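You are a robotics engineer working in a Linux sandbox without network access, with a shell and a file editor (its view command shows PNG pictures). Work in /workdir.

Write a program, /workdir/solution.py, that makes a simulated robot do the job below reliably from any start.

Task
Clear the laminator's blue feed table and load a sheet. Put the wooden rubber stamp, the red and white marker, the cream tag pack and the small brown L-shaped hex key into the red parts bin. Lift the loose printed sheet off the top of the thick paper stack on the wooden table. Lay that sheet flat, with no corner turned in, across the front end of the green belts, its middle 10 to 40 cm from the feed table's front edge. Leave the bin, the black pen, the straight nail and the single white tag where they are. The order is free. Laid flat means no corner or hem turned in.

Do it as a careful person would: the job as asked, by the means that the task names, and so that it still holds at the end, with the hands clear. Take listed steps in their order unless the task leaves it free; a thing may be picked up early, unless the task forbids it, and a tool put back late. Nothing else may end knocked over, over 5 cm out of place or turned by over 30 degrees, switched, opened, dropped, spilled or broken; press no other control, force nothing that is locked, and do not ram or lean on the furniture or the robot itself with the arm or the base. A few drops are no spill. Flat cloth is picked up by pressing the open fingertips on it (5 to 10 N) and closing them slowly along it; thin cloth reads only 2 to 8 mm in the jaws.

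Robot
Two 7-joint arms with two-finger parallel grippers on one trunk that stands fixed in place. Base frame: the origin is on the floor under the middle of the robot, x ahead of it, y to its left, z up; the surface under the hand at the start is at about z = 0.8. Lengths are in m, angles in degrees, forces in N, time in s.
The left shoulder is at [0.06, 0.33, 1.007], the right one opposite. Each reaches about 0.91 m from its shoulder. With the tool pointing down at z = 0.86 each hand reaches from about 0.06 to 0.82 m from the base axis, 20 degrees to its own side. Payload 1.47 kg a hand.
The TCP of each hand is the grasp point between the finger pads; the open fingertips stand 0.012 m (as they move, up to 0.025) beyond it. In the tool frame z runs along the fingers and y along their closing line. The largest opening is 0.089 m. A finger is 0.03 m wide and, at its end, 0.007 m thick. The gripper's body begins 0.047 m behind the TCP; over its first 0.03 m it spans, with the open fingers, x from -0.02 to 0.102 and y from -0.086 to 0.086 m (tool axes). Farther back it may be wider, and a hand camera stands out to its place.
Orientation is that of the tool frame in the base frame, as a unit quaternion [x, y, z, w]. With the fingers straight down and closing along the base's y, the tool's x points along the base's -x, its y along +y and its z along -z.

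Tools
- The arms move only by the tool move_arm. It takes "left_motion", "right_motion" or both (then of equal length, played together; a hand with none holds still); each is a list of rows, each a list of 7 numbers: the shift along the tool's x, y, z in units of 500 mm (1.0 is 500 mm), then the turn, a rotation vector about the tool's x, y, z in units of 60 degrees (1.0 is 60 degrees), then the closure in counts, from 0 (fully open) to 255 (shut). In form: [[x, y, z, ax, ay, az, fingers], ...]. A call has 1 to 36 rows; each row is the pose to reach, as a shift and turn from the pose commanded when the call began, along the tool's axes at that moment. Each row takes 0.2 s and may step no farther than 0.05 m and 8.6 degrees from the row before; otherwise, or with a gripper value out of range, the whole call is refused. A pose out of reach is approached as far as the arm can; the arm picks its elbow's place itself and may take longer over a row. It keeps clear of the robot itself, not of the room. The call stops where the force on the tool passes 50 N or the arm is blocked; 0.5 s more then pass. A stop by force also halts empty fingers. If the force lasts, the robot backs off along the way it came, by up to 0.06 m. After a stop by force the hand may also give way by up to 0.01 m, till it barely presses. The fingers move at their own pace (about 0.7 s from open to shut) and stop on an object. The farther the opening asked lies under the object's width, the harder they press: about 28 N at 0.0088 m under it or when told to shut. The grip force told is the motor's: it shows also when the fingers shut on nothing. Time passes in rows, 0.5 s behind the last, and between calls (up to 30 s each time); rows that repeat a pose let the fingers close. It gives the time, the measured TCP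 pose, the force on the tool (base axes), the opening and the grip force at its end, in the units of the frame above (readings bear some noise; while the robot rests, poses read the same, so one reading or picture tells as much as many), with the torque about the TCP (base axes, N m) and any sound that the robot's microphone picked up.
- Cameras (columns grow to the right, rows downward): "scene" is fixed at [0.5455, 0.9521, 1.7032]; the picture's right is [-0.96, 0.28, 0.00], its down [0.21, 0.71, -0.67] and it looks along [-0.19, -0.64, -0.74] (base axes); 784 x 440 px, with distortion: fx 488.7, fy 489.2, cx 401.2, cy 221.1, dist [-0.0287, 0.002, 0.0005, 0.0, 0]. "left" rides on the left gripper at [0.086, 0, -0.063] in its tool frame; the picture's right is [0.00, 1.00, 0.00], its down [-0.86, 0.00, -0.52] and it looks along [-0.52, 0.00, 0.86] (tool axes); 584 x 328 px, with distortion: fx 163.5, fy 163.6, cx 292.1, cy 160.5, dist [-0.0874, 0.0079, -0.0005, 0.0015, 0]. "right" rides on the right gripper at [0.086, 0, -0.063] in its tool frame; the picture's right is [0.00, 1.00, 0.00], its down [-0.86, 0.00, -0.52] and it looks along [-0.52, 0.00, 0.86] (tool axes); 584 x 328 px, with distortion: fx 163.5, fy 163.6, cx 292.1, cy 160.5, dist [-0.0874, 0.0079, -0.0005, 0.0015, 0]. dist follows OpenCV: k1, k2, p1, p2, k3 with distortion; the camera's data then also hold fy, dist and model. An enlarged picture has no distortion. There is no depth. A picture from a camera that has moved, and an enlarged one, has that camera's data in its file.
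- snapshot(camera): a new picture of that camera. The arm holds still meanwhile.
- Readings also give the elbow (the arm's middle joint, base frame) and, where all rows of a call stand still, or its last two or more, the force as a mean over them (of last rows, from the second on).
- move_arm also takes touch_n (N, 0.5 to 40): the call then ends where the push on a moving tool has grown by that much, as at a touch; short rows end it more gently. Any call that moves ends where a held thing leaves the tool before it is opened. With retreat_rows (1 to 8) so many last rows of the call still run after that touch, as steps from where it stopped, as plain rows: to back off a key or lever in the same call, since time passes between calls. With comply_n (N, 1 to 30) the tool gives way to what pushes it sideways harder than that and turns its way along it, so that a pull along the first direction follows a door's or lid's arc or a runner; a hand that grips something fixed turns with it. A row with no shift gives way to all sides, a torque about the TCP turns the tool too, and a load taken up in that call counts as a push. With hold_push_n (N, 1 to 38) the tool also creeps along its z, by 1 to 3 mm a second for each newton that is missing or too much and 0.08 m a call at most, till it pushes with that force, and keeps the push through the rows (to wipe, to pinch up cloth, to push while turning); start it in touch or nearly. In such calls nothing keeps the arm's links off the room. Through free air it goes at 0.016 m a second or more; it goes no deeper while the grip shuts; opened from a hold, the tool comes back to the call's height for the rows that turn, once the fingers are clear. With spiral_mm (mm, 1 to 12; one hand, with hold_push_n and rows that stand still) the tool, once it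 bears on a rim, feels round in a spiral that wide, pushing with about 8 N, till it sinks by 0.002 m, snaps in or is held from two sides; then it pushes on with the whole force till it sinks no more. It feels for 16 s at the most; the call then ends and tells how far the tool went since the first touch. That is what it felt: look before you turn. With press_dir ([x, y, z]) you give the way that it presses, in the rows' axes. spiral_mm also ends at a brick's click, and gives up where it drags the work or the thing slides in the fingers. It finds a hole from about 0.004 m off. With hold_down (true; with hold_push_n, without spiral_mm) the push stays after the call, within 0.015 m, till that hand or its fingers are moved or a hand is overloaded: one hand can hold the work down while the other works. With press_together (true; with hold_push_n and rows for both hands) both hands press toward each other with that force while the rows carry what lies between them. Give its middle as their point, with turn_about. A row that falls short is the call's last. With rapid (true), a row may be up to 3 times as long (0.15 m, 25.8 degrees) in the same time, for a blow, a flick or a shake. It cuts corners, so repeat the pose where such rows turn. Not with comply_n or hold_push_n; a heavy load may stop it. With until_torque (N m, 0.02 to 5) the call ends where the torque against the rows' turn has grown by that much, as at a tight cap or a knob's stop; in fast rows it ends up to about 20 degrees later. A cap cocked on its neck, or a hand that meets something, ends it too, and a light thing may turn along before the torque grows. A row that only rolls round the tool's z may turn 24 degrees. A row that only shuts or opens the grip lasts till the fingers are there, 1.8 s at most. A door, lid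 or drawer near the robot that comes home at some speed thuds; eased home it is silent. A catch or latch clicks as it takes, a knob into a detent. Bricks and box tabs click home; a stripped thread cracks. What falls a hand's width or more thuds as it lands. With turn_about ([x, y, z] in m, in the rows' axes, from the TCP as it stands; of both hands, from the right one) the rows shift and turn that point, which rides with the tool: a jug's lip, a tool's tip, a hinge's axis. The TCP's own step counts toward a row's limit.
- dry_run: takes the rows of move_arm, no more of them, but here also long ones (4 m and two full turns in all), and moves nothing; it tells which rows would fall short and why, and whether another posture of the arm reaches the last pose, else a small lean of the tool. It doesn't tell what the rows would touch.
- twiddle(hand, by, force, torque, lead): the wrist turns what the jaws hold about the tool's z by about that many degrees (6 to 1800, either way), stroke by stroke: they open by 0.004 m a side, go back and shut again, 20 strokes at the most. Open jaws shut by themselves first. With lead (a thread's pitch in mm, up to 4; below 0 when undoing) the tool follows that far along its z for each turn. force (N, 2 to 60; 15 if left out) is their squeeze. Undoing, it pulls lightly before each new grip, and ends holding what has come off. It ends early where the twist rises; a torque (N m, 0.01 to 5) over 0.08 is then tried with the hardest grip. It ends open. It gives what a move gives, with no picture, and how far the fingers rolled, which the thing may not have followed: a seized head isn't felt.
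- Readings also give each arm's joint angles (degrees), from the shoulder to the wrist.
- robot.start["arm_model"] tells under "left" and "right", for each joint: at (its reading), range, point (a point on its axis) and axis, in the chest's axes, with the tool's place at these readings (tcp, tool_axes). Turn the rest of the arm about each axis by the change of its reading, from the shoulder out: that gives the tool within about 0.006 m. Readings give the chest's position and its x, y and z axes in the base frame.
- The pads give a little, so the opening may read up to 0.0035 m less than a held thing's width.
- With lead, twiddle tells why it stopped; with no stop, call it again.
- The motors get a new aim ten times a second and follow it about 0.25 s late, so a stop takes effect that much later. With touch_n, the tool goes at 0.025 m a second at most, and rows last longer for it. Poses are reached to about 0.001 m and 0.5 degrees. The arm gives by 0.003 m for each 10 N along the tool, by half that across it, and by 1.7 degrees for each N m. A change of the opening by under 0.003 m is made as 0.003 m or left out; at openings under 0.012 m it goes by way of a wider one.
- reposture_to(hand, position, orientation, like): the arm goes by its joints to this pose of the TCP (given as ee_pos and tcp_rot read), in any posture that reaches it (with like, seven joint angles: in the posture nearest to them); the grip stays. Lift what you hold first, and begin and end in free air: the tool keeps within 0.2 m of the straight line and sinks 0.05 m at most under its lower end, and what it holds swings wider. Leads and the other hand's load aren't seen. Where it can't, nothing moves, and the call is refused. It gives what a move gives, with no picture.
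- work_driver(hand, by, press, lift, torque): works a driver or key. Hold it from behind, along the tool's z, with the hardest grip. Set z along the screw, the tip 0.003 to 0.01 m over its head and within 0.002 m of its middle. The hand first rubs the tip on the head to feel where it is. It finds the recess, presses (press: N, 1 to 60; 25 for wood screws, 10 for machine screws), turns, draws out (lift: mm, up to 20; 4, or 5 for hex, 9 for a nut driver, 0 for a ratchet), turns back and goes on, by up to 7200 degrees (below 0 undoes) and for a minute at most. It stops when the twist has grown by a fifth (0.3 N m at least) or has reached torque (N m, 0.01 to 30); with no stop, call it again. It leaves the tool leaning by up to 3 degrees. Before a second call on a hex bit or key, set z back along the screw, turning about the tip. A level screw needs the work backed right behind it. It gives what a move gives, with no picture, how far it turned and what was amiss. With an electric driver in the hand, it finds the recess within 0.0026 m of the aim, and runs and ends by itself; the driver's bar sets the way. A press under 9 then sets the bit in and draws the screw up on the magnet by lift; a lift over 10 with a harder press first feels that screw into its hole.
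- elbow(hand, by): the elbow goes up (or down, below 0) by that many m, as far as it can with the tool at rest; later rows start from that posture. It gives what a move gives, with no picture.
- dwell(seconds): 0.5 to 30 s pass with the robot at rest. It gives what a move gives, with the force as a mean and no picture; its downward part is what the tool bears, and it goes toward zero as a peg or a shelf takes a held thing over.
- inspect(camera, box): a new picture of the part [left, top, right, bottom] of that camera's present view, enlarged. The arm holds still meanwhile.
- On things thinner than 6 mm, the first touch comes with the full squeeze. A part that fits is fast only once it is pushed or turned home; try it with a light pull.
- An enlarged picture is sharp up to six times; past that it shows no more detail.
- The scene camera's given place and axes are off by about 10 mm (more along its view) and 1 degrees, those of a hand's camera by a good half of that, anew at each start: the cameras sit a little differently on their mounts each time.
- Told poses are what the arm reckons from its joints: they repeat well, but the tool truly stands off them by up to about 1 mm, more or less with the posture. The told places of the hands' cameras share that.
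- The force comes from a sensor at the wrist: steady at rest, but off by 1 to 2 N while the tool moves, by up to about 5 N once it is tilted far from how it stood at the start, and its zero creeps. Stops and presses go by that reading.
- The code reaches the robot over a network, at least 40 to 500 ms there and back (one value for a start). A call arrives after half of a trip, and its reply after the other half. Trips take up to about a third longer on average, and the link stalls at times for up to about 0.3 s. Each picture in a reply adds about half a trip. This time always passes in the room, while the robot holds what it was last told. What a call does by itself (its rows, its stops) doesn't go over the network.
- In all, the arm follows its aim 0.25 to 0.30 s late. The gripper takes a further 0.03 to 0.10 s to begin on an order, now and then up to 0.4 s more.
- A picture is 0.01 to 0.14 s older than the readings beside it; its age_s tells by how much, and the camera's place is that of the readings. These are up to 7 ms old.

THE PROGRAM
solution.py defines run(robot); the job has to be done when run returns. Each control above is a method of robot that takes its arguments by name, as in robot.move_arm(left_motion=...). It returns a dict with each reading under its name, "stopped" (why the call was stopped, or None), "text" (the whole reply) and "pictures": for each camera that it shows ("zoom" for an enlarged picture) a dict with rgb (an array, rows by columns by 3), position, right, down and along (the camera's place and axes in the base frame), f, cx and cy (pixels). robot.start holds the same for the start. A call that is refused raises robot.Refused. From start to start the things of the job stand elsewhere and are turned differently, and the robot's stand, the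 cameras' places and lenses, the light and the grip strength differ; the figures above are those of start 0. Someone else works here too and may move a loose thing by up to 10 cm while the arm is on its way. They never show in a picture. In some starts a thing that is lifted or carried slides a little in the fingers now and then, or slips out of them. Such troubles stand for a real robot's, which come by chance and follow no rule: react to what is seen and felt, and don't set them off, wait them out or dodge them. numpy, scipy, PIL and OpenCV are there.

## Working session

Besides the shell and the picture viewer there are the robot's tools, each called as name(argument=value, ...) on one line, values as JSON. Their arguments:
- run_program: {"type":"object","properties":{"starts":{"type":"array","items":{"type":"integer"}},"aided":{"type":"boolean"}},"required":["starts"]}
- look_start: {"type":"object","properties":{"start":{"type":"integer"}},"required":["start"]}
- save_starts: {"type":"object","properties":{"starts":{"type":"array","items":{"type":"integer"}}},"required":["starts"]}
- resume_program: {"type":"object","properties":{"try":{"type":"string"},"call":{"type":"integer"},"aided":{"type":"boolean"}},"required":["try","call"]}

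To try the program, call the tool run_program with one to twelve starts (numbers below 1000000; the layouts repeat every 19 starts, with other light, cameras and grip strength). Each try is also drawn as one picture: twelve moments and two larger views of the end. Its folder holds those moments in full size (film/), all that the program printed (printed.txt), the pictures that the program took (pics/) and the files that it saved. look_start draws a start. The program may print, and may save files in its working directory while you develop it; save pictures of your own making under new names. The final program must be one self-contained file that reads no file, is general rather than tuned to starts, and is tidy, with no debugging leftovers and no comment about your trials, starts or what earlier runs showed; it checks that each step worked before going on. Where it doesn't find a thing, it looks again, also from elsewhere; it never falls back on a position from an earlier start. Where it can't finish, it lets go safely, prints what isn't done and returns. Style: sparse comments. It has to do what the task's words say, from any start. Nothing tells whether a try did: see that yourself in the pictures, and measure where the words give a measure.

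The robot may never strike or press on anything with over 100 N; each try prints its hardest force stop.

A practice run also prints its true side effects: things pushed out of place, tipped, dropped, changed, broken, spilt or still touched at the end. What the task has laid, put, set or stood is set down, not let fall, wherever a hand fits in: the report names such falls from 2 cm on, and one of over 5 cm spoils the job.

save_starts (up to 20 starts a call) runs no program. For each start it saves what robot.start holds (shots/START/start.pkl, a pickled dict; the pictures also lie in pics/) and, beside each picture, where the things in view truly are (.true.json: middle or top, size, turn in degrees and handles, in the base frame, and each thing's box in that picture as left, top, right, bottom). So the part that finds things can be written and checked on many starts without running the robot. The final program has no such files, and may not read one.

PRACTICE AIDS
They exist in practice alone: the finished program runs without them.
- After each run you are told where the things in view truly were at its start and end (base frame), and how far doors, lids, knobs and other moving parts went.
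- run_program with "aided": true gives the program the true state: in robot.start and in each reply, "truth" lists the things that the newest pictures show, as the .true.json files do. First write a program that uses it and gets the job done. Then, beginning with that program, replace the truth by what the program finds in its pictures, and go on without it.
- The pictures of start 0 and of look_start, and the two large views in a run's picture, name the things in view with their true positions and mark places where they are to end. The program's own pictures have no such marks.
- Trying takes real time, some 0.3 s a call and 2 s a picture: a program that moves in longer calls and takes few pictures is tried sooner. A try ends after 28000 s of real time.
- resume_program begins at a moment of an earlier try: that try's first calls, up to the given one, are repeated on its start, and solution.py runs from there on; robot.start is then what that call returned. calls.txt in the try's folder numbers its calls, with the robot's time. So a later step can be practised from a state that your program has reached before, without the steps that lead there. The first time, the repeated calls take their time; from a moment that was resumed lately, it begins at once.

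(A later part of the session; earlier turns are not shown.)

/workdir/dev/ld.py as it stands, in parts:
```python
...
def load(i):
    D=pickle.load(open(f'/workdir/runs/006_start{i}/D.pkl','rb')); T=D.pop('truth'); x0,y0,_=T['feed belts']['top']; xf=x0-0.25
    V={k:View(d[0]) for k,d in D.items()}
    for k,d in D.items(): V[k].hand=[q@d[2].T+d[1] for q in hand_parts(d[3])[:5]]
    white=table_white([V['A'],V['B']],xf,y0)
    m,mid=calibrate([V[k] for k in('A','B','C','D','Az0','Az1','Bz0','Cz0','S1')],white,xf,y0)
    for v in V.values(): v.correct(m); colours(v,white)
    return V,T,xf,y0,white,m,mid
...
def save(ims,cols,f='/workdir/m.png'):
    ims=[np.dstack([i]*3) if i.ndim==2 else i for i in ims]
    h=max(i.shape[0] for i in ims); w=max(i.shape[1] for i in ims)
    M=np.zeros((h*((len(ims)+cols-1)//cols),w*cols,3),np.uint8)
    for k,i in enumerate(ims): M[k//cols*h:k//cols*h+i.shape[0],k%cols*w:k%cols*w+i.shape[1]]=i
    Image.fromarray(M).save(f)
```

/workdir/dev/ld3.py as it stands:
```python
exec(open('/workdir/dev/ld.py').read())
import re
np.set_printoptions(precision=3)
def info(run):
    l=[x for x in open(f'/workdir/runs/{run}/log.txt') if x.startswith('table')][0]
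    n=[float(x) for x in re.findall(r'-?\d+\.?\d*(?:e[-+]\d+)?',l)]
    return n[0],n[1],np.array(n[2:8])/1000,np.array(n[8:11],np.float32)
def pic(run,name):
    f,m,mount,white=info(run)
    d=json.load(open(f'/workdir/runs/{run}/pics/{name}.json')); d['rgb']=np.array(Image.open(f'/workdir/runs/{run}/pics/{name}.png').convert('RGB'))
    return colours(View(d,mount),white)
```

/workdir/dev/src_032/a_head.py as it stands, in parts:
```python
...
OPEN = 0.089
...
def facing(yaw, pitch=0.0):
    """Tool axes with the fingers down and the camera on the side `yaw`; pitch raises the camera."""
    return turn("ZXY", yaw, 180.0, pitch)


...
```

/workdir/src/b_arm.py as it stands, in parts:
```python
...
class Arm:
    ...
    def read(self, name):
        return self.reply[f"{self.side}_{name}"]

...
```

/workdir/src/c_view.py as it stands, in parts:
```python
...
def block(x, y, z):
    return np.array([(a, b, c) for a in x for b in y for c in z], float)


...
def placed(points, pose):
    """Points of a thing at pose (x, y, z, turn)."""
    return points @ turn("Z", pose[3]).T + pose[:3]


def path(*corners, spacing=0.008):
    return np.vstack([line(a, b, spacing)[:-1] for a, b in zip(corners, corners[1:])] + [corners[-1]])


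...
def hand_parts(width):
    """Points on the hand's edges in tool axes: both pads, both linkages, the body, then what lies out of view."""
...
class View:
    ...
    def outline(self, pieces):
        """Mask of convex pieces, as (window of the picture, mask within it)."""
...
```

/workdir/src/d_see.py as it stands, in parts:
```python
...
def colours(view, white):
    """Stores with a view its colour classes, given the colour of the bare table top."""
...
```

```bash
cd /workdir && sed -n 1000,1420p solution.py
```

```text
    def obstacles(self, name):
        return self.neighbours(name) + [(BIN.bulk, self.place.bin), fixtures(self.place.front, self.place.middle)]

    def failures(self, shape, pose):
        """How many picks failed for this way of lying at this place."""
        return sum(other is shape and np.linalg.norm(at[:2] - pose[:2]) < 0.015 for other, at in self.failed)

    def recognise(self, views, name, area, wide):
        """A thing's way of lying and its pose within an area (x0, y0, x1, y1), or None."""
        if name == "hex key":
            others = [box for other, (shape, pose) in self.lying.items() if other != name for box in shape.boxes(pose)]
            least = 0.75 if name in self.set_down else 0.3
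            return find_key(views, area, others + BIN.boxes(self.place.bin), self.on_plate, TABLE, least)
        for view in views:
            view.votes["red"][view.cover(BIN.boxes(self.place.bin), 0.005)] = 0

        def allowed(pose):
            return self.on_table(pose, wide) and area[0] < pose[0] < area[2] and area[1] < pose[1] < area[3]

        found = [(shape, *match) for shape in THINGS[name] if (match := find_shape(views, shape, allowed))]
        return min(found, key=lambda item: (self.failures(*item[:2]) // 2, -item[2]))[:2] if found else None

    def survey(self):
        """Finds what lies on the table, and looks from more places for what should be there."""
        place, views = self.place, []
        area = [*place.at(0.02, -0.37, 0)[:2], *place.at(0.8, 0.37, 0)[:2]]
        for looks in (LOOKS[::-1] if self.arm.R[1, 0] > 0 else LOOKS, MORE_LOOKS):
            for spot, yaw, pitch, patches in looks:
                place.stand(spot, yaw, pitch)
                views += [place.look(place.patch(*patch)) for patch in patches]
            self.lying = {}
            for name in reversed(THINGS):
                found = self.recognise(views, name, area, looks is MORE_LOOKS)
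                if found:
                    self.lying[name] = found
            if all(name in self.lying or name in self.set_down for name in THINGS):
                break
        for name in set(self.lying) - self.set_down:
            self.stored.pop(name, None)
        self.set_down = set(self.stored)

    def check_bin(self, name):
        """Looks into the bin and notes where the thing has come to rest, if it shows there."""
        place, view = self.place, self.place.measure_bin()
        shape, noted = self.stored.get(name, (THINGS[name][0], np.array([0, 0, BIN_FLOOR - TABLE, 0])))
        noted = noted + place.bin
        others = [box for other, pose in self.bin_contents(name) if not other.thin for box in other.boxes(pose)]
        if shape.thin:
            area = np.r_[place.bin[:2] - 0.13, place.bin[:2] + 0.13]
            shape, pose = find_key([view], area, others, self.in_bin, BIN_FLOOR, 0.5) or (shape, None)
        elif shape is MARKER:
            barrel = view.cover(place.contents(), 0.02) & ~view.cover(others, 0.0) & (view.votes["white"] > 0)
            pose = patch_pose(view, barrel, shape, BIN_FLOOR)
            if pose is not None:
                pose[3] = noted[3] + wrap(pose[3] - noted[3], 180)
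                pose[:3] = placed(np.array([0.02, 0, 0]), pose)
        else:
            shown = view.cover(place.contents(), 0.08) & (view.votes[next(iter(shape.parts))] > 0)
            pose = patch_pose(view, shown, shape, noted[2])
        if pose is not None and self.in_bin(pose):
            self.stored[name] = shape, pose - place.bin

    def plan(self, name, seed, grip=None, blocked=()):
        (shape, pose), around = self.lying[name], self.obstacles(name)
        if grip:
            options = [grip]
        elif shape.thin:
            kinds = key_grips(shape, pose, around, self.place.middle, self.on_plate)
            options = [kinds[self.failures(shape, pose) % len(kinds)]]
        else:
            options = [Grip(shape.grip[0], shape.grip[0] + spare) for spare in (0.018, 0.011)]
        stored = self.bin_contents(name) + list(blocked)
        for grip in options:
            plan = plan_transfer(shape, pose, around, self.place.bin, stored, grip, seed)
            if plan.room > 0.004:
                break
        return plan

    def choose(self, tries):
        """The first thing that no other one hems in; those that failed often come last."""
        names, plans = [name for name in THINGS if name in self.lying and tries[name] < 9], {}
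        for name in sorted(names, key=lambda name: tries[name] // 3):
            plans[name] = plan = self.plan(name, tries[name])
            if plan.room > -0.004 and plan.grip.room(self.lying[name][1], self.neighbours(name)) > 0.004:
                return name, plan
        return max(plans.items(), key=lambda item: item[1].room, default=(None, None))

    def check_hold(self, name, plan, complaint="slipped out"):
        least = 0.001 if plan.shape.thin else plan.grip.width - 0.006
        if not least < self.arm.read("opening") < plan.grip.width + 0.006:
            raise Trouble(f"the {name} {complaint}")

    def held(self, plan):
        axes = self.arm.R @ plan.grip.axes.T
        return [(box - plan.grip.point) @ axes.T + self.arm.p for box in plan.shape.boxes(np.zeros(4))]

    def hover(self, name, plan):
        if plan.room < -0.006:
            raise Trouble(f"there is no room for the hand round the {name}")
        p, R = plan.grip.on(self.lying[name][1])
        self.place.rise(self.arm)
        self.arm.width = plan.grip.gape
        if not (self.arm.travel([*p[:2], max(p[2] + 0.1, 0.985)], R) and self.arm.move(p + 0.07 * UP)):
            raise Trouble(f"cannot get over the {name}")

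    def aim(self, name, plan):
        """Brings the hand over a thing and measures it from close by; returns a plan that suits how it lies."""
        self.hover(name, plan)
        for seed in (1, 2):
            shape, pose = self.lying[name]
            view = self.place.look(np.vstack(shape.boxes(pose))[:, None] + block((-0.02, 0.02), (-0.02, 0.02), (0,)))
            found = self.recognise([view], name, np.r_[pose[:2] - 0.075, pose[:2] + 0.075], True)
            if not found:
                raise Trouble(f"the {name} is no longer where it lay")
            self.set_down.discard(name)
            self.stored.pop(name, None)
            twist = 0 if shape.round else wrap(found[1][3] - pose[3], 180 if name == "tag pack" else 360)
            offset = np.linalg.norm(found[1][:2] - pose[:2])
            if found[0] is shape and offset < (0.003 if shape.thin else 0.012) and abs(twist) < 12:
                self.lying[name] = shape, np.r_[found[1][:3], pose[3] + twist]
                break
            self.lying[name] = found
            plan = self.plan(name, seed)
            if plan.grip.room(self.lying[name][1], self.neighbours(name)) < 0.002:
                raise Trouble(f"the {name} lies too close to something else")
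            self.hover(name, plan)
        return plan

    def pick(self, name, plan):
        arm, thin = self.arm, plan.shape.thin
        p, R = plan.grip.on(self.lying[name][1])
        arm.move(p + 0.05 * UP, R, touch_n=6)
        if not arm.reply["stopped"] and arm.move(p + 0.004 * UP, touch_n=6):
            arm.move(p - (0.014 if thin else 0) * UP, step=0.001, touch_n=3)
        if arm.p[2] > p[2] + 0.004:
            raise Trouble(f"the fingers met something beside the {name}")
        if thin:
            # The pads only reach so thin a thing while the fingertips bear on the table.
            arm.play([(arm.p, arm.R)] * 4, hold_push_n=7)
            for width in (*np.arange(plan.grip.gape - 0.01, 0.035, -0.01), 0.0):
                arm.grip(width, hold_push_n=7)
        else:
            if arm.reply["stopped"]:
                arm.move([*p[:2], arm.p[2] + 0.001], R)
            arm.grip(0.0)
        self.check_hold(name, plan, "was missed")

    def lift(self, name, plan):
        p, R = plan.grip.on(self.lying[name][1])
        for height, step in ((0.02, 0.01), (BIN_RIM + 0.02 - TABLE, 0.03)):
            self.arm.move(p + height * UP, R, step)
            self.check_hold(name, plan)

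    def shift(self, name, plan):
        """Moves the key, just clear of the table, to where it can be gripped firmly."""
        arm, (p, R) = self.arm, plan.grip.on(self.lying[name][1])
        end = p + plan.grip.way
        if arm.follow([(p + 0.008 * UP, R), (end + 0.008 * UP, R)], step=0.01):
            arm.move(end - 0.003 * UP, step=0.002, touch_n=3)
        arm.grip(arm.read("opening") + 0.012)
        self.place.rise(arm)

    def rake(self, name):
        """Pushes a hemmed-in thing into the open with the shut fingers; False if no stroke gives it more room."""
        arm, (shape, pose) = self.arm, self.lying[name]
        stroke = plan_stroke(shape, pose, self.obstacles(name), self.on_plate)
        if stroke is None:
            return False
        start, end, R = stroke
        self.place.rise(arm)
        arm.width = 0.0
        if arm.travel([*start[:2], 0.985], R) and arm.move(start + 0.09 * UP) and arm.move(start, touch_n=4):
            arm.move(end, touch_n=8)
            arm.move(arm.p + 0.008 * (start - end) / np.linalg.norm(start - end) + 0.003 * UP, step=0.01)
        self.place.rise(arm)
        arm.width = OPEN
        return True

    def bin_is_there(self, plan):
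        view = self.place.look(None, self.held(plan))
        view.votes["red"][view.cover(self.place.contents(), 0.02)] = 0
        return likeness([view], BIN, self.place.bin) > 0.1

    def put(self, name, plan):
        arm, shape, blocked = self.arm, plan.shape, []
        for attempt in range(4):
            p, R = plan.release
            top = p + (plan.lift + 0.01) * UP
            there = arm.move([*arm.p[:2], max(arm.p[2], top[2])], step=0.03) and arm.travel(top, R, step=0.03)
            self.check_hold(name, plan)
            if there and self.bin_is_there(plan):
                if arm.move(p + 0.012 * UP, touch_n=5):
                    arm.move(p - plan.drop * UP, step=0.002, touch_n=3)
                self.check_hold(name, plan)
                if arm.p[2] < p[2] + 0.022:
                    arm.grip(max(arm.read("opening"), plan.grip.width) + AJAR)
                    raised = max(arm.p[2] - p[2] + plan.drop, 0)
                    self.stored[name] = shape, plan.rest + [0, 0, raised, 0] - self.place.bin
                    self.set_down.add(name)
                    arm.move(arm.p + 0.03 * UP, step=0.008)
                    arm.move(top + 0.01 * UP, R)
                    return
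                blocked.append((shape, plan.rest))
            self.place.measure_bin(lambda: self.held(plan))
            self.check_hold(name, plan)
            plan = self.plan(name, attempt + 1, plan.grip, blocked)
        p, R = plan.grip.on(self.lying[name][1])
        if arm.travel([*p[:2], 1.0], R):
            arm.move(p + 0.06 * UP)
        raise Trouble(f"there is no way down into the bin for the {name}")

    def run(self):
        """Returns what is left undone."""
        tries, strokes = dict.fromkeys(THINGS, 0), dict.fromkeys(THINGS, 0)
        while True:
            self.survey()
            name, plan = self.choose(tries)
            if name is None:
                return [f"the {name} is not in the bin" for name in THINGS if name not in self.stored]
            hemmed_in = plan.room < 0.002 * tries[name] - 0.004 and not plan.shape.thin
            if hemmed_in and strokes[name] < 2 + tries[name] and name not in self.set_down and self.rake(name):
                strokes[name] += 1
                continue
            tries[name] += 1
            try:
                plan = self.aim(name, plan)
                self.pick(name, plan)
                if plan.grip.way is not None:
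                    self.shift(name, plan)
                    continue
                self.lift(name, plan)
                self.put(name, plan)
            except Trouble as trouble:
                print(f"Trying again: {trouble}.")
                self.failed.append(self.lying[name])
                self.place.let_go()
            self.check_bin(name)
# ---------------------------------------------------------------- loading the sheet

STACK_LOOKS = [((0.25, 0.3, 1.3), 0, 20), ((0.2, 0.4, 1.32), 0, 30), ((0.22, 0.42, 1.3), 50, 30)]
BELT_LOOKS = [((0.2, 0.0, 1.18), 0, 30), ((0.27, -0.06, 1.15), -90, 20)]
LAST_DIP = 62


def dipped(dip, yaw=0.0):
    """Tool axes for holding the sheet: the fingers point toward +y and dip below the level."""
    return turn("ZX", yaw, 90 - dip) @ facing(0)


class Loading:
    """Takes the sheet by the end that overhangs the stack and lays it on the belts with the left hand."""

    def __init__(self, place):
        self.place, self.arm = place, place.left

    def goal(self):
        """The sheet's place: well onto the belts, short of the bin, and where the hand still reaches its end."""
        place = self.place
        pose = np.r_[place.at(0.245, -0.008, TABLE), 90.0]
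        pose[0] = max(min(pose[0], BIN.boxes(place.bin)[0][:, 0].min() - WIDTH / 2 - 0.025), place.front + 0.13)
        while pose[0] > place.front + 0.17 and reach_left(*self.arc(pose)[-1]) < 0.008:
            pose[0] -= 0.005
        return pose

    def arc(self, goal):
        """Poses that tip the hanging sheet over its far edge, nearly taut so that it cannot curl under."""
        poses = []
        for angle in (85, 75, 60, 45, 30, 15, 5):
            chord = (LENGTH - 0.002 - 0.014 * (1 - angle / 90)) * turn("X", -angle) @ [0, -1, 0]
            poses.append((goal[:3] + [0, LENGTH / 2, 0] + chord, dipped(np.clip(angle + 40, LAST_DIP, 80))))
        return poses

    def find_edge(self):
        for look in STACK_LOOKS:
            self.place.stand(*look)
            edge = sheet_edge(self.place.look(), self.place.front, self.place.middle)
            if edge is not None:
                return edge
        raise Trouble("the sheet is not in sight on the stack")

    def check_hold(self, complaint="slipped out"):
        if not 0.0006 < self.arm.read("opening") < 0.005:
            raise Trouble(f"the sheet {complaint}")

    def pinch(self, edge):
        arm, place, R = self.arm, self.place, dipped(0, edge[3] - 90)
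        arm.width = 0.045
        arm.travel(place.at(0.22, 0.1, 1.15), facing(0))
        arm.reposture(place.at(0.22, 0.15, 1.15), R, like=[20, 0, 0, 110, -70, 115, 40])
        if not arm.move(edge[:3] - 0.07 * R[:, 2], R):
            raise Trouble("cannot get to the sheet's edge")
        if not arm.move(edge[:3], touch_n=3):
            arm.move(arm.p - 0.006 * R[:, 2], R)
        arm.grip(0.0)
        self.check_hold("was missed")

    def lay(self, goal):
        arm, at, x = self.arm, self.place.at, goal[0] - self.place.front
        arm.move(arm.p + 0.04 * UP, step=0.012)
        self.check_hold()
        lift = [(at(x, y, z), dipped(0)) for y, z in ((0.32, 1.3), (0.27, 1.45), (0.17, 1.43))]
        hang = [(at(x, y, z), dipped(dip)) for y, z, dip in ((0.15, 1.33, 25), (0.17, 1.275, 65))]
        for poses, step in ((lift, 0.025), (hang, 0.02), (self.arc(goal), 0.018)):
            arm.follow(poses, step)
            self.check_hold()
        if arm.p[2] > TABLE + 0.06:
            raise Trouble("the hand does not get down with the sheet")
        arm.grip(0.03)
        arm.move(arm.p + [0, -0.025, 0.01], dipped(80), step=0.006)
        arm.move([*arm.p[:2], 1.0], facing(0))

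    def back_off(self):
        """Takes the hand away from the stack, or sets the sheet's edge down if it still holds it."""
        arm = self.arm
        if arm.R[2, 2] > -0.3 and arm.p[2] < 1.1:
            arm.grip(0.045)
            arm.move(arm.p - 0.08 * arm.R[:, 2])
            arm.move(self.place.at(0.22, 0.15, 1.15))
        else:
            self.place.let_go()
        arm.travel(self.place.at(0.22, 0.1, 1.15), facing(0))

    def find_laid(self):
        """Pose of the sheet if it lies spread out on the feed table, or None."""
        place, views = self.place, []
        for look in BELT_LOOKS:
            place.stand(*look)
            views.append(place.look(place.patch((0.0, 0.5), (-0.37, 0.33))))
            found = find_shape(views, SHEET, lambda pose: pose[0] > place.front and abs(pose[1] - place.middle) < 0.3)
            if found:
                return np.r_[found[0][:3], 90 + wrap(found[0][3] - 90, 180)]
        return None

    def lies_well(self, pose):
        pose = pose - [self.place.front, self.place.middle, 0, 0]
        clear_of_guide = SHEET.boxes(pose)[0][:, 1].max() < 0.255
        return 0.12 < pose[0] < 0.36 and abs(pose[1]) < 0.06 and abs(pose[3] - 90) < 10 and clear_of_guide

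    def slide(self, pose, goal):
        """Shifts the lying sheet with the open fingertips."""
        arm, twist = self.arm, goal[3] - pose[3]
        p, R = pose[:3] + fingertip(OPEN) * UP, facing(-twist / 2)
        arm.travel(p + 0.12 * UP, R)
        arm.move(p - 0.006 * UP, touch_n=4)
        if arm.p[2] < p[2] + 0.01:
            arm.move([*goal[:2], arm.p[2]], turn("Z", twist) @ R, step=0.006, hold_push_n=6)
        self.place.rise(arm)

    def run(self):
        """Returns what is left undone."""
        pose = None
        for _ in range(6):
            if pose is not None:
                self.slide(pose, self.goal())
            else:
                edge = self.find_edge()
                try:
                    self.pinch(edge)
                    self.lay(self.goal())
                except Trouble as trouble:
                    print(f"Trying again: {trouble}.")
                    self.back_off()
            pose = self.find_laid()
            if pose is not None and self.lies_well(pose):
                return []
        return ["the sheet does not lie flat across the belts"]


def run(robot):
    place = Workplace(robot)
    undone = ["the table is not cleared", "the sheet is not laid"]
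    try:
        place.find_table()
        undone[:1] = Clearing(place).run()
        undone[-1:] = Loading(place).run()
    except (Trouble, robot.Refused) as trouble:
        print(f"Stopped: {trouble}.")
        place.let_go()
    place.rise(place.left, 1.1)
    print("Not done: " + "; ".join(undone) + "." if undone else "Done.")
```

```bash
cd /workdir && ls runs/035_start185 runs/035_start185/pics | tail -22; ls dev | head -80; tail -5 runs/035_start185/log.txt | cut -c1-200
```

```text
176_zoom.json
176_zoom.png
177_zoom.json
177_zoom.png
182_zoom.json
182_zoom.png
189_zoom.json
189_zoom.png
200_left.json
200_left.png
208_zoom.json
208_zoom.png
211_zoom.json
211_zoom.png
212_zoom.json
212_zoom.png
218_zoom.json
218_zoom.png
222_left.json
222_left.png
242_zoom.json
242_zoom.png
cal.py
col.py
e1.py
e10.py
e11.py
e12.py
e13.py
e14.py
e15.py
e16.py
e17.py
e18.py
e2.py
e3.py
e4.py
e5.py
e6.py
e7.py
e8.py
e9.py
g.py
g2.py
g3.py
g4.py
kin.py
ks.py
ld.py
ld2.py
ld3.py
lg.sh
lib0.py
m12.npy
mont.py
place0.py
sm.sh
solution_013.py
solution_017.py
solution_020.py
solution_026.py
src_027
src_032
stub.py
t1.py
t2.py
t20.py
t21.py
t22.py
t23.py
t24.py
t25.py
t26.py
t27.py
t28.py
t29.py
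t3.py
t4.py
t5.py
t6.py
t7.py
t8.py
   stage [25.9, -39.0, 6.3, 125.9, -11.9, 67.7, 33.7] [-0.0719, 0.3879, 1.2671]
   rep None [49.1, -39.2, -7.8, 125.2, -25.7, 71.7, 45.5] [-0.0291, 0.4441, 1.2671]
   stand 0 [49.1, -39.2, -7.8, 125.2, -25.7, 71.7, 45.5] [-0.0291, 0.4441, 1.2671]
laid (array([  0.4328,   0.1634,   0.801 , -88.7308]), 40170.0) 0.8418912688099929
Done.
```

```bash
cd /workdir && cat src/h_load.py | grep -n "dbg"; cat src/z_run.py; cat build.sh; for d in runs/034_*; do echo $d; ls $d/pics | tail -3; done
```

```text
40:            print("edge", edge)  #dbg
59:        print("   pinched", arm.p - edge[:3], arm.read("opening"), arm.read("wrist_force"))  #dbg
70:            print("   sheet", arm.p - poses[-1][0], arm.read("opening"), arm.read("joint angles"), arm.read("elbow"))  #dbg
96:            print("laid", found, found and likeness(views, SHEET, found[0]))  #dbg
def run(robot):
    import sys; sys.stdout = open("log.txt", "w", 1); np.set_printoptions(precision=4, suppress=True, linewidth=200)  #dbg
    place = Workplace(robot)
    undone = ["the table is not cleared", "the sheet is not laid"]
    try:
        place.find_table()
        undone[:1] = Clearing(place).run()
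        undone[-1:] = Loading(place).run()
    except (Trouble, robot.Refused) as trouble:
        print(f"Stopped: {trouble}.")
        place.let_go()
    place.rise(place.left, 1.1)
    print("Not done: " + "; ".join(undone) + "." if undone else "Done.")
#!/bin/bash
cd /workdir
if [ "$1" = final ]; then cat src/[a-z]_*.py | grep -v '#dbg$' > solution.py; else cat src/[a-z]_*.py > solution.py; fi
python3 -m pyflakes solution.py 2>/dev/null; python3 -c "import ast;ast.parse(open('/workdir/solution.py').read())"
runs/034_start127
323_zoom.png
324_scene.json
324_scene.png
runs/034_start19
204_zoom.png
205_scene.json
205_scene.png
runs/034_start20
258_zoom.png
259_scene.json
259_scene.png
runs/034_start22
173_zoom.png
174_scene.json
174_scene.png
runs/034_start25
259_zoom.png
260_scene.json
260_scene.png
runs/034_start32
166_zoom.png
167_scene.json
167_scene.png
```

View /workdir/runs/035_start185/pics/242_zoom.png

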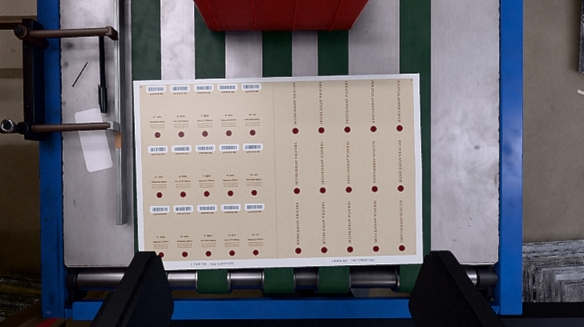

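```bash
cd /workdir && cat dev/t29.py | head -40; cat dev/t28.py | head -30; grep -h -E "white|mount|laid" runs/035_start185/log.txt | head; cat runs/035_start185/pics/242_zoom.json; cat dev/e18.py
```

```text
import sys; sys.path[:0]=['/workdir','/workdir/dev']
import re,glob,time,numpy as np, kin, solution as so
from scipy.spatial.transform import Rotation as Rot
np.set_printoptions(precision=1,suppress=True,linewidth=200)
class Rb: start=kin.S
arm=so.Arm(Rb,'left')
print(np.linalg.norm(kin.S['arm_model']['left']['axis'],axis=1)-1, kin.S['chest position'], kin.S['chest axes'])
rows=[]
for f in sorted(glob.glob('/workdir/runs/0[23]*_*/log.txt')):
    for l in open(f):
        m=re.search(r'\[([-\d., ]+)\]( \[[-\d., ]+\])?$',l.strip())
        if m and l.split()[0] in('over','lifted','stand','rake'):
            q=np.array(m[1].replace(',',' ').split(),float)
            if len(q)==7: rows.append((l.split()[0],q))
rng=np.random.default_rng(0); res=[]; t=time.time()
for kind,q in rows:
    if kind=='stand' and rng.random()>0.1: continue
    P,A=kin.fk('left',q); arm.reply={'left_joint angles':q.tolist()}
    q2=np.array(arm.posture(P,A)); P2,A2,pts=kin.fk('left',q2,True); Pm,Am=kin.fk('left',(q+q2)/2)
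    res.append((kind,q,q2,np.linalg.norm(P2-P)*1000,(Pm-P)*1000,pts[3]))
print(len(res),(time.time()-t)/len(res))
print('max err',max(r[3] for r in res)); Q=np.array([r[2] for r in res]); print(Q.min(0),Q.max(0))
for r in sorted(res,key=lambda r:-r[3])[:4]: print(r[:5])
print('deviation, J3 within 40 of aim')
for r in sorted([r for r in res if abs(r[1][2]+10)<40],key=lambda r:-np.linalg.norm(r[4]))[:10]: print(r[:5])
print('elbows'); E=np.array([r[5] for r in res]); print((1000*E[np.argsort(-E[:,1]-E[:,0])[:8]]))
exec(open('/workdir/dev/ld3.py').read())
run='033_start157'
f,m,mount,white=info(run)
out=[]
for name in ('155_left','157_left'):
    view=pic(run,name)
    xs, ys, guess = f + np.arange(-0.15, 0.6, 0.002), m + np.arange(0.2, 1.0, 0.002), TABLE + 0.24
    light = view.overhead(view.balanced[..., :2].mean(-1), xs, ys, guess)
    paper = ndi.binary_fill_holes(ndi.binary_closing(light > 0.85 * np.percentile(light, 90), iterations=2))
    op=ndi.binary_opening(paper, iterations=8)
    print(name,np.percentile(light,90),[len(b) for b in blobs(op,100)],sheet_edge(view,f,m))
    out.append(np.hstack([light.clip(0,255),paper*255,op*255]))
Image.fromarray(np.vstack(out).astype(np.uint8)).save('/workdir/m.png')
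laid (array([  0.4328,   0.1634,   0.801 , -88.7308]), 40170.0) 0.8418912688099929
{"position": [0.435, 0.1655, 1.2783], "right": [-0.0004, -1.0, 0.0056], "down": [-0.9998, 0.0005, 0.0202], "along": [-0.0202, -0.0055, -0.9998], "f": 295.1, "cx": 274.6, "cy": 173.4, "age_s": 0.134}

def run(robot):
    import sys; sys.stdout = open("log.txt", "w", 1); np.set_printoptions(precision=4, suppress=True, linewidth=200)
    place = Workplace(robot)
    def sheet(tag):
        for t in robot.snapshot(camera="scene").get("truth", []):
            if t["name"] == "printed sheet": print("SHEET", tag, t)
    place.find_table()
    key = round(place.front, 2), round(place.middle * 20 - 0.3)
    rng = np.random.default_rng(int(robot.start["pictures"]["left"]["rgb"].sum()))
    phase, frac = PHASES.get(key, (int(rng.integers(3)), rng.uniform(0.2, 1)))
    if key == (0.24, 1): phase, frac = (0, 0.15) if rng.random() < 0.5 else (2, 0.6)
    print("PHASE", key, phase, frac)
    undone = Clearing(place).run()
    sheet("before")
    real_lay, real_follow, state = Loading.lay, Arm.follow, {"n": None}
    def follow(self, waypoints, step=0.04, **o):
        if state["n"] is not None and len(waypoints) > 1:
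            if state["n"] == phase:
                poses = [(self.p, self.R)]
                for p, R in waypoints: poses += self.steps(poses[-1], (np.asarray(p, float), R), step)
                self.play(poses[1:max(2, int(frac * len(poses)))])
                self.grip(0.02); self.grip(0.0)
                state["n"] = 99; print("SLIP at", self.p); sheet("slipped")
                return False
            state["n"] += 1
        return real_follow(self, waypoints, step, **o)
    def lay(self, goal):
        if state["n"] is None: state["n"] = 0
        real_lay(self, goal)
    Loading.lay, Arm.follow = lay, follow
    try:
        undone += Loading(place).run()
    except (Trouble, robot.Refused) as trouble:
        undone += [f"Stopped: {trouble}."]
        place.let_go()
    place.rise(place.left, 1.1)
    print("Not done: " + "; ".join(undone) + "." if undone else "Done.")
    sheet("end")

PHASES = {(0.19, 4): (0, 0.5), (0.19, 3): (1, 1.0)}
```

```bash
cd /workdir && cat dev/ld3.py; head -5 runs/035_start185/log.txt | cut -c1-250; grep -H -E "^laid|PHASE|Done|Not done" runs/034_*/log.txt | cut -c1-200
```

```text
exec(open('/workdir/dev/ld.py').read())
import re
np.set_printoptions(precision=3)
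def info(run):
    l=[x for x in open(f'/workdir/runs/{run}/log.txt') if x.startswith('table')][0]
    n=[float(x) for x in re.findall(r'-?\d+\.?\d*(?:e[-+]\d+)?',l)]
    return n[0],n[1],np.array(n[2:8])/1000,np.array(n[8:11],np.float32)
def pic(run,name):
    f,m,mount,white=info(run)
    d=json.load(open(f'/workdir/runs/{run}/pics/{name}.json')); d['rgb']=np.array(Image.open(f'/workdir/runs/{run}/pics/{name}.png').convert('RGB'))
    return colours(View(d,mount),white)
   rep None [27.2, -13.5, -10.2, 89.2, 17.0, 97.7, -69.5] [0.0481, 0.3469, 1.304]
   stage [30.1, -11.1, -9.7, 106.3, 7.2, 86.6, -102.8] [0.0601, 0.341, 1.304]
   stage [32.0, -9.8, -8.8, 123.6, -1.6, 66.3, -126.1] [0.065, 0.336, 1.305]
   stand -150 [32.0, -9.8, -8.8, 123.6, -1.6, 66.3, -126.1] [0.065, 0.336, 1.305]
   stage [29.8, -6.0, -8.9, 107.6, 10.0, 79.5, -98.1] [0.082, 0.3261, 1.3041]
runs/034_start127/log.txt:PHASE (np.float64(0.24), 1) 2 0.6
runs/034_start127/log.txt:laid None None
runs/034_start127/log.txt:laid None None
runs/034_start127/log.txt:laid None None
runs/034_start127/log.txt:laid None None
runs/034_start127/log.txt:laid None None
runs/034_start127/log.txt:laid None None
runs/034_start127/log.txt:laid None None
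runs/034_start127/log.txt:laid None None
runs/034_start127/log.txt:laid None None
runs/034_start127/log.txt:laid None None
runs/034_start127/log.txt:laid None None
runs/034_start127/log.txt:laid None None
runs/034_start127/log.txt:Not done: the sheet does not lie flat across the belts.
runs/034_start19/log.txt:PHASE (np.float64(0.19), 2) 1 0.8092238144989861
runs/034_start19/log.txt:laid (array([   0.3691,    0.2707,    0.801 , -107.6058]), 36089.0) 0.8541168674413651
runs/034_start19/log.txt:laid (array([  0.3985,   0.1776,   0.801 , -99.4167]), 38565.0) 0.8556499744847019
runs/034_start19/log.txt:laid (array([  0.3937,   0.175 ,   0.801 , -99.1539]), 38000.0) 0.8537790958928732
runs/034_start19/log.txt:laid (array([  0.4062,   0.1555,   0.801 , -98.7597]), 38862.0) 0.8502231556839065
runs/034_start19/log.txt:laid (array([  0.4117,   0.1221,   0.801 , -96.3942]), 38161.0) 0.8512569988177296
runs/034_start19/log.txt:Done.
runs/034_start20/log.txt:PHASE (np.float64(0.19), 4) 0 0.5
runs/034_start20/log.txt:laid None None
runs/034_start20/log.txt:laid None None
runs/034_start20/log.txt:laid None None
runs/034_start20/log.txt:laid None None
runs/034_start20/log.txt:laid None None
runs/034_start20/log.txt:laid None None
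runs/034_start20/log.txt:laid None None
runs/034_start20/log.txt:laid None None
runs/034_start20/log.txt:laid None None
runs/034_start20/log.txt:laid None None
runs/034_start20/log.txt:laid None None
runs/034_start20/log.txt:laid None None
runs/034_start20/log.txt:Not done: the sheet does not lie flat across the belts.
runs/034_start22/log.txt:PHASE (np.float64(0.19), 2) 2 0.7179439209523348
runs/034_start22/log.txt:laid (array([  0.4331,   0.0793,   0.801 , -86.8911]), 40664.0) 0.8534609411073333
runs/034_start22/log.txt:Done.
runs/034_start25/log.txt:PHASE (np.float64(0.19), 3) 1 1.0
runs/034_start25/log.txt:laid None None
runs/034_start25/log.txt:laid None None
runs/034_start25/log.txt:laid None None
runs/034_start25/log.txt:laid None None
runs/034_start25/log.txt:laid None None
runs/034_start25/log.txt:laid None None
runs/034_start25/log.txt:laid None None
runs/034_start25/log.txt:laid None None
runs/034_start25/log.txt:laid None None
runs/034_start25/log.txt:laid None None
runs/034_start25/log.txt:laid None None
runs/034_start25/log.txt:laid None None
runs/034_start25/log.txt:Not done: the sheet does not lie flat across the belts.
runs/034_start32/log.txt:PHASE (np.float64(0.24), 1) 0 0.15
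runs/034_start32/log.txt:laid (array([  0.4203,   0.0689,   0.801 , -88.468 ]), 37309.0) 0.8185567915048597
runs/034_start32/log.txt:Done.
```

```bash
cd /workdir && cat > dev/t30.py <<'EOF'
exec(open('/workdir/dev/ld3.py').read())
import glob,os
def corner(x,y): return block((x*0.178,x*0.218),(y*0.102,y*0.142),(0.001,))
def hand(run,name):
    d=json.load(open(f'/workdir/runs/{run}/pics/{name}.json'))
    return d
tiles=[]
for d in sorted(glob.glob('/workdir/runs/0[23]*_*')):
    run=os.path.basename(d)
    if run<'026' or not os.path.exists(d+'/log.txt'): continue
    L=[l for l in open(d+'/log.txt') if l.startswith('laid (')]
    if not L: continue
    pose=np.array([float(x) for x in re.findall(r'-?\d+\.\d*',L[-1])[:4]])
    name=sorted(glob.glob(d+'/pics/*_zoom.png'))[-1].split('/')[-1][:-4]
    v=pic(run,name)
    f,m,mount,white=info(run)
    R=facing(0,30); p=np.array([f+0.2,m,1.18])
    v.hand=[part@R.T+p for part in hand_parts(OPEN)[:5]]; colours(v,white)
    out=[]
    for x in(-1,1):
        for y in(-1,1):
            w,mk=v.outline([placed(corner(x,y),pose)]); vo=v.votes['cream'][w][mk]
            out.append((np.count_nonzero(vo),round(vo.sum()/max(np.count_nonzero(vo),1),2)))
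    print(run,name,out,L[-1].split()[-1][:4])
    if run.startswith('034'): tiles.append(cv2.resize(v.rgb,(584,328)))
Image.fromarray(np.vstack(tiles)).save('/workdir/m.png')
EOF
python3 dev/t30.py
```

```text
026_start122 164_zoom [(np.int64(435), np.float64(0.8)), (np.int64(661), np.float64(0.55)), (np.int64(10), np.float64(1.0)), (np.int64(670), np.float64(0.99))] 0.84
026_start123 160_zoom [(np.int64(160), np.float64(0.9)), (np.int64(679), np.float64(0.48)), (np.int64(177), np.float64(0.94)), (np.int64(666), np.float64(0.93))] 0.83
026_start133 157_zoom [(np.int64(0), np.float64(0.0)), (np.int64(676), np.float64(0.57)), (np.int64(217), np.float64(0.91)), (np.int64(676), np.float64(1.0))] 0.83
026_start134 163_zoom [(np.int64(590), np.float64(0.77)), (np.int64(672), np.float64(0.49)), (np.int64(362), np.float64(0.84)), (np.int64(676), np.float64(0.95))] 0.83
026_start135 162_zoom [(np.int64(247), np.float64(0.82)), (np.int64(672), np.float64(0.62)), (np.int64(0), np.float64(0.0)), (np.int64(676), np.float64(0.84))] 0.83
026_start137 189_zoom [(np.int64(538), np.float64(0.83)), (np.int64(671), np.float64(0.57)), (np.int64(562), np.float64(0.79)), (np.int64(679), np.float64(1.0))] 0.84
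026_start138 206_zoom [(np.int64(318), np.float64(0.88)), (np.int64(689), np.float64(0.5)), (np.int64(294), np.float64(0.85)), (np.int64(679), np.float64(0.97))] 0.84
026_start140 162_zoom [(np.int64(175), np.float64(0.95)), (np.int64(689), np.float64(0.58)), (np.int64(140), np.float64(1.0)), (np.int64(676), np.float64(0.91))] 0.85
026_start145 163_zoom [(np.int64(676), np.float64(0.75)), (np.int64(692), np.float64(0.54)), (np.int64(0), np.float64(0.0)), (np.int64(673), np.float64(0.99))] 0.83
026_start146 159_zoom [(np.int64(659), np.float64(0.97)), (np.int64(0), np.float64(0.0)), (np.int64(687), np.float64(0.55)), (np.int64(0), np.float64(0.0))] 0.84
026_start147 166_zoom [(np.int64(288), np.float64(0.85)), (np.int64(668), np.float64(-0.63)), (np.int64(6), np.float64(1.0)), (np.int64(670), np.float64(0.96))] 0.72
026_start150 182_zoom [(np.int64(602), np.float64(0.83)), (np.int64(676), np.float64(0.58)), (np.int64(253), np.float64(1.0)), (np.int64(676), np.float64(0.92))] 0.85
033_start152 172_zoom [(np.int64(528), np.float64(0.89)), (np.int64(683), np.float64(0.43)), (np.int64(427), np.float64(0.98)), (np.int64(676), np.float64(0.93))] 0.84
033_start153 175_zoom [(np.int64(304), np.float64(0.8)), (np.int64(681), np.float64(0.59)), (np.int64(47), np.float64(1.0)), (np.int64(676), np.float64(0.96))] 0.84
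033_start154 174_zoom [(np.int64(333), np.float64(0.83)), (np.int64(689), np.float64(0.57)), (np.int64(376), np.float64(0.77)), (np.int64(676), np.float64(0.99))] 0.84
033_start155 171_zoom [(np.int64(3), np.float64(1.0)), (np.int64(686), np.float64(0.55)), (np.int64(314), np.float64(0.83)), (np.int64(680), np.float64(0.99))] 0.84
033_start156 170_zoom [(np.int64(127), np.float64(0.94)), (np.int64(681), np.float64(0.55)), (np.int64(564), np.float64(0.87)), (np.int64(672), np.float64(0.92))] 0.84
033_start157 174_zoom [(np.int64(8), np.float64(1.0)), (np.int64(689), np.float64(0.53)), (np.int64(350), np.float64(0.71)), (np.int64(676), np.float64(0.96))] 0.84
033_start159 190_zoom [(np.int64(599), np.float64(0.85)), (np.int64(695), np.float64(0.55)), (np.int64(367), np.float64(0.98)), (np.int64(677), np.float64(1.0))] 0.85
033_start164 192_zoom [(np.int64(516), np.float64(0.75)), (np.int64(673), np.float64(0.5)), (np.int64(30), np.float64(1.0)), (np.int64(685), np.float64(0.99))] 0.84
033_start165 167_zoom [(np.int64(0), np.float64(0.0)), (np.int64(677), np.float64(0.51)), (np.int64(575), np.float64(0.81)), (np.int64(652), np.float64(0.99))] 0.84
033_start166 214_zoom [(np.int64(658), np.float64(0.77)), (np.int64(676), np.float64(0.54)), (np.int64(542), np.float64(0.8)), (np.int64(675), np.float64(0.94))] 0.84
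033_start169 170_zoom [(np.int64(0), np.float64(0.0)), (np.int64(670), np.float64(0.55)), (np.int64(247), np.float64(0.94)), (np.int64(676), np.float64(0.96))] 0.84
033_start184 181_zoom [(np.int64(76), np.float64(1.0)), (np.int64(672), np.float64(0.46)), (np.int64(197), np.float64(0.96)), (np.int64(673), np.float64(0.95))] 0.83
034_start19 204_zoom [(np.int64(36), np.float64(1.0)), (np.int64(676), np.float64(0.6)), (np.int64(40), np.float64(1.0)), (np.int64(658), np.float64(0.48))] 0.85
034_start22 173_zoom [(np.int64(661), np.float64(0.81)), (np.int64(680), np.float64(0.54)), (np.int64(219), np.float64(1.0)), (np.int64(678), np.float64(1.0))] 0.85
034_start32 166_zoom [(np.int64(21), np.float64(1.0)), (np.int64(654), np.float64(0.38)), (np.int64(635), np.float64(0.78)), (np.int64(667), np.float64(0.93))] 0.81
035_start185 242_zoom [(np.int64(59), np.float64(1.0)), (np.int64(678), np.float64(0.48)), (np.int64(614), np.float64(0.82)), (np.int64(672), np.float64(0.98))] 0.84
035_start186 244_zoom [(np.int64(259), np.float64(0.9)), (np.int64(676), np.float64(0.5)), (np.int64(153), np.float64(1.0)), (np.int64(689), np.float64(0.95))] 0.84
035_start187 268_zoom [(np.int64(444), np.float64(0.81)), (np.int64(654), np.float64(0.49)), (np.int64(404), np.float64(0.86)), (np.int64(630), np.float64(1.0))] 0.84
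035_start188 215_zoom [(np.int64(575), np.float64(0.87)), (np.int64(679), np.float64(0.58)), (np.int64(630), np.float64(0.78)), (np.int64(683), np.float64(0.97))] 0.84
035_start189 217_zoom [(np.int64(28), np.float64(1.0)), (np.int64(684), np.float64(0.52)), (np.int64(8), np.float64(1.0)), (np.int64(677), np.float64(1.0))] 0.83
035_start190 230_zoom [(np.int64(36), np.float64(1.0)), (np.int64(682), np.float64(0.47)), (np.int64(114), np.float64(1.0)), (np.int64(671), np.float64(0.94))] 0.84
035_start191 216_zoom [(np.int64(454), np.float64(0.97)), (np.int64(678), np.float64(0.49)), (np.int64(325), np.float64(0.94)), (np.int64(661), np.float64(0.97))] 0.84
035_start196 216_zoom [(np.int64(676), np.float64(0.99)), (np.int64(492), np.float64(0.73)), (np.int64(660), np.float64(0.45)), (np.int64(376), np.float64(0.82))] 0.84
035_start197 210_zoom [(np.int64(263), np.float64(0.83)), (np.int64(689), np.float64(0.59)), (np.int64(13), np.float64(1.0)), (np.int64(670), np.float64(0.92))] 0.85
035_start202 214_zoom [(np.int64(683), np.float64(0.96)), (np.int64(353), np.float64(0.91)), (np.int64(676), np.float64(0.51)), (np.int64(398), np.float64(0.85))] 0.84
035_start203 212_zoom [(np.int64(0), np.float64(0.0)), (np.int64(676), np.float64(0.63)), (np.int64(0), np.float64(0.0)), (np.int64(676), np.float64(0.89))] 0.84
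035_start222 208_zoom [(np.int64(0), np.float64(0.0)), (np.int64(677), np.float64(0.51)), (np.int64(261), np.float64(0.89)), (np.int64(649), np.float64(0.96))] 0.84
```

```bash
cd /workdir && python3 -c "
from PIL import Image
ims=[Image.open(p).convert('RGB') for p in ['runs/026_start147/pics/166_zoom.png','runs/034_start19/pics/204_zoom.png','runs/034_start32/pics/166_zoom.png','runs/035_start203/pics/212_zoom.png']]
W=Image.new('RGB',(1168,656))
for i,m in enumerate(ims): W.paste(m.resize((584,328)),((i%2)*584,(i//2)*328))
W.save('m.png')"
```

```text
(no output)
```

View /workdir/m.png

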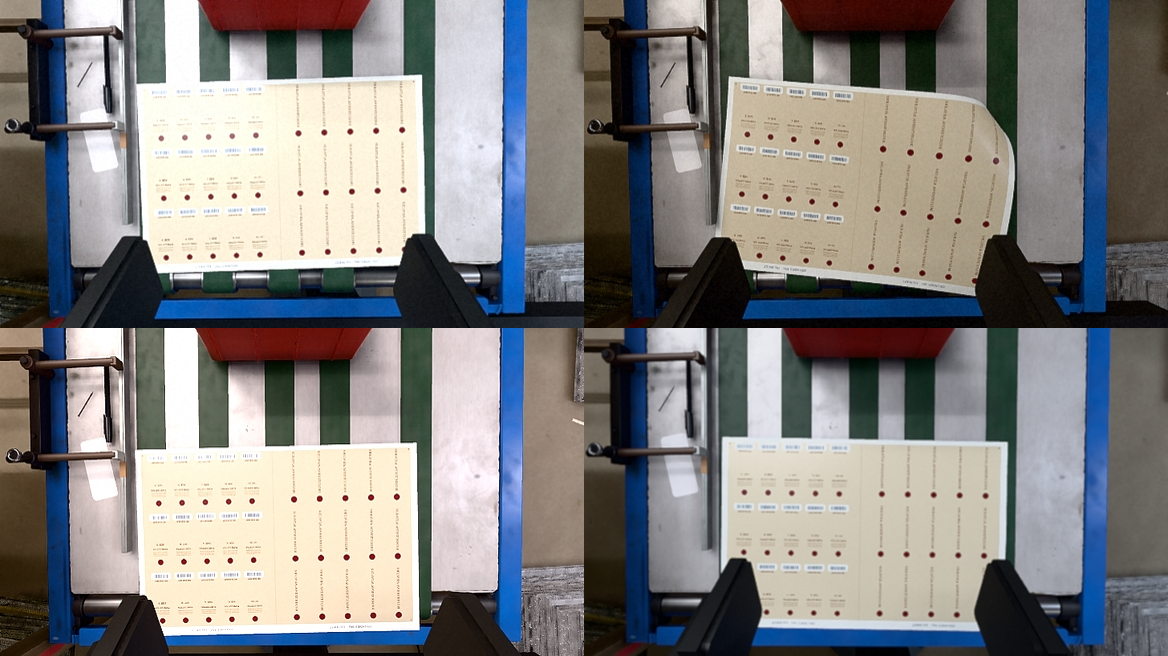

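```bash
cd /workdir && cat > dev/t31.py <<'EOF'
exec(open('/workdir/dev/ld3.py').read())
import glob,os
def ratios(view, pose):
    def light(x, y, side):
        window, mask = view.outline([placed(block(x, y, (0.001,)) * side, pose)])
        return view.balanced[window][mask & ~view.hidden[window], 0]
    sides = block((-1, 1), (-1, 1), (1,))
    pairs = [(light((0.2, 0.22), (0.127, 0.147), s), light((0.12, 0.2), (0.05, 0.127), s)) for s in sides]
    return [round(float(np.percentile(t,75)/np.median(i)),2) if len(t)>60 and len(i) else None for t,i in pairs]
for d in sorted(glob.glob('/workdir/runs/0[23]*_*')):
    run=os.path.basename(d)
    if run<'026' or not os.path.exists(d+'/log.txt'): continue
    L=[l for l in open(d+'/log.txt') if l.startswith('laid (')]
    if not L: continue
    pose=np.array([float(x) for x in re.findall(r'-?\d+\.\d*',L[-1])[:4]])
    name=sorted(glob.glob(d+'/pics/*_zoom.png'))[-1].split('/')[-1][:-4]
    v=pic(run,name)
    f,m,mount,white=info(run)
    R=facing(0,30); p=np.array([f+0.2,m,1.18])
    v.hand=[part@R.T+p for part in hand_parts(OPEN)[:5]]; colours(v,white)
    print(run,name,ratios(v,pose))
EOF
python3 dev/t31.py
```

```text
026_start122 164_zoom [None, 1.04, None, 1.0]
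026_start123 160_zoom [None, 1.06, None, 1.03]
026_start133 157_zoom [None, 1.01, None, 1.0]
026_start134 163_zoom [1.07, 1.05, None, 1.02]
026_start135 162_zoom [None, 1.0, None, 1.0]
026_start137 189_zoom [None, 1.03, None, 0.99]
026_start138 206_zoom [None, 1.04, None, 1.01]
026_start140 162_zoom [None, 1.07, None, 1.05]
026_start145 163_zoom [1.09, 1.05, None, 1.0]
026_start146 159_zoom [1.04, None, 1.08, None]
026_start147 166_zoom [None, 1.0, None, 0.99]
026_start150 182_zoom [1.04, 1.04, None, 1.02]
033_start152 172_zoom [None, 1.05, None, 1.0]
033_start153 175_zoom [None, 1.07, None, 1.05]
033_start154 174_zoom [None, 1.06, None, 0.99]
033_start155 171_zoom [None, 1.02, None, 0.99]
033_start156 170_zoom [None, 1.04, 0.99, 0.99]
033_start157 174_zoom [None, 1.05, None, 1.01]
033_start159 190_zoom [1.01, 1.05, None, 1.01]
033_start164 192_zoom [None, 1.02, None, 0.99]
033_start165 167_zoom [None, 1.07, 0.98, 1.01]
033_start166 214_zoom [1.07, 1.02, None, 1.03]
033_start169 170_zoom [None, 1.05, None, 1.02]
033_start184 181_zoom [None, 1.06, None, 1.04]
034_start19 204_zoom [None, 1.07, None, 0.15]
034_start22 173_zoom [1.08, 1.08, None, 1.05]
034_start32 166_zoom [None, 1.0, 0.99, 1.0]
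035_start185 242_zoom [None, 1.04, 1.01, 1.02]
035_start186 244_zoom [None, 1.04, None, 1.01]
035_start187 268_zoom [None, 1.02, None, 1.0]
035_start188 215_zoom [1.0, 1.0, 1.0, 0.99]
035_start189 217_zoom [None, 1.04, None, 1.01]
035_start190 230_zoom [None, 1.01, None, 1.0]
035_start191 216_zoom [None, 1.0, None, 1.02]
035_start196 216_zoom [1.01, None, 1.0, None]
035_start197 210_zoom [None, 1.05, None, 1.04]
035_start202 214_zoom [1.01, None, 1.04, None]
035_start203 212_zoom [None, 1.04, None, 1.0]
035_start222 208_zoom [None, 1.1, None, 1.05]
```

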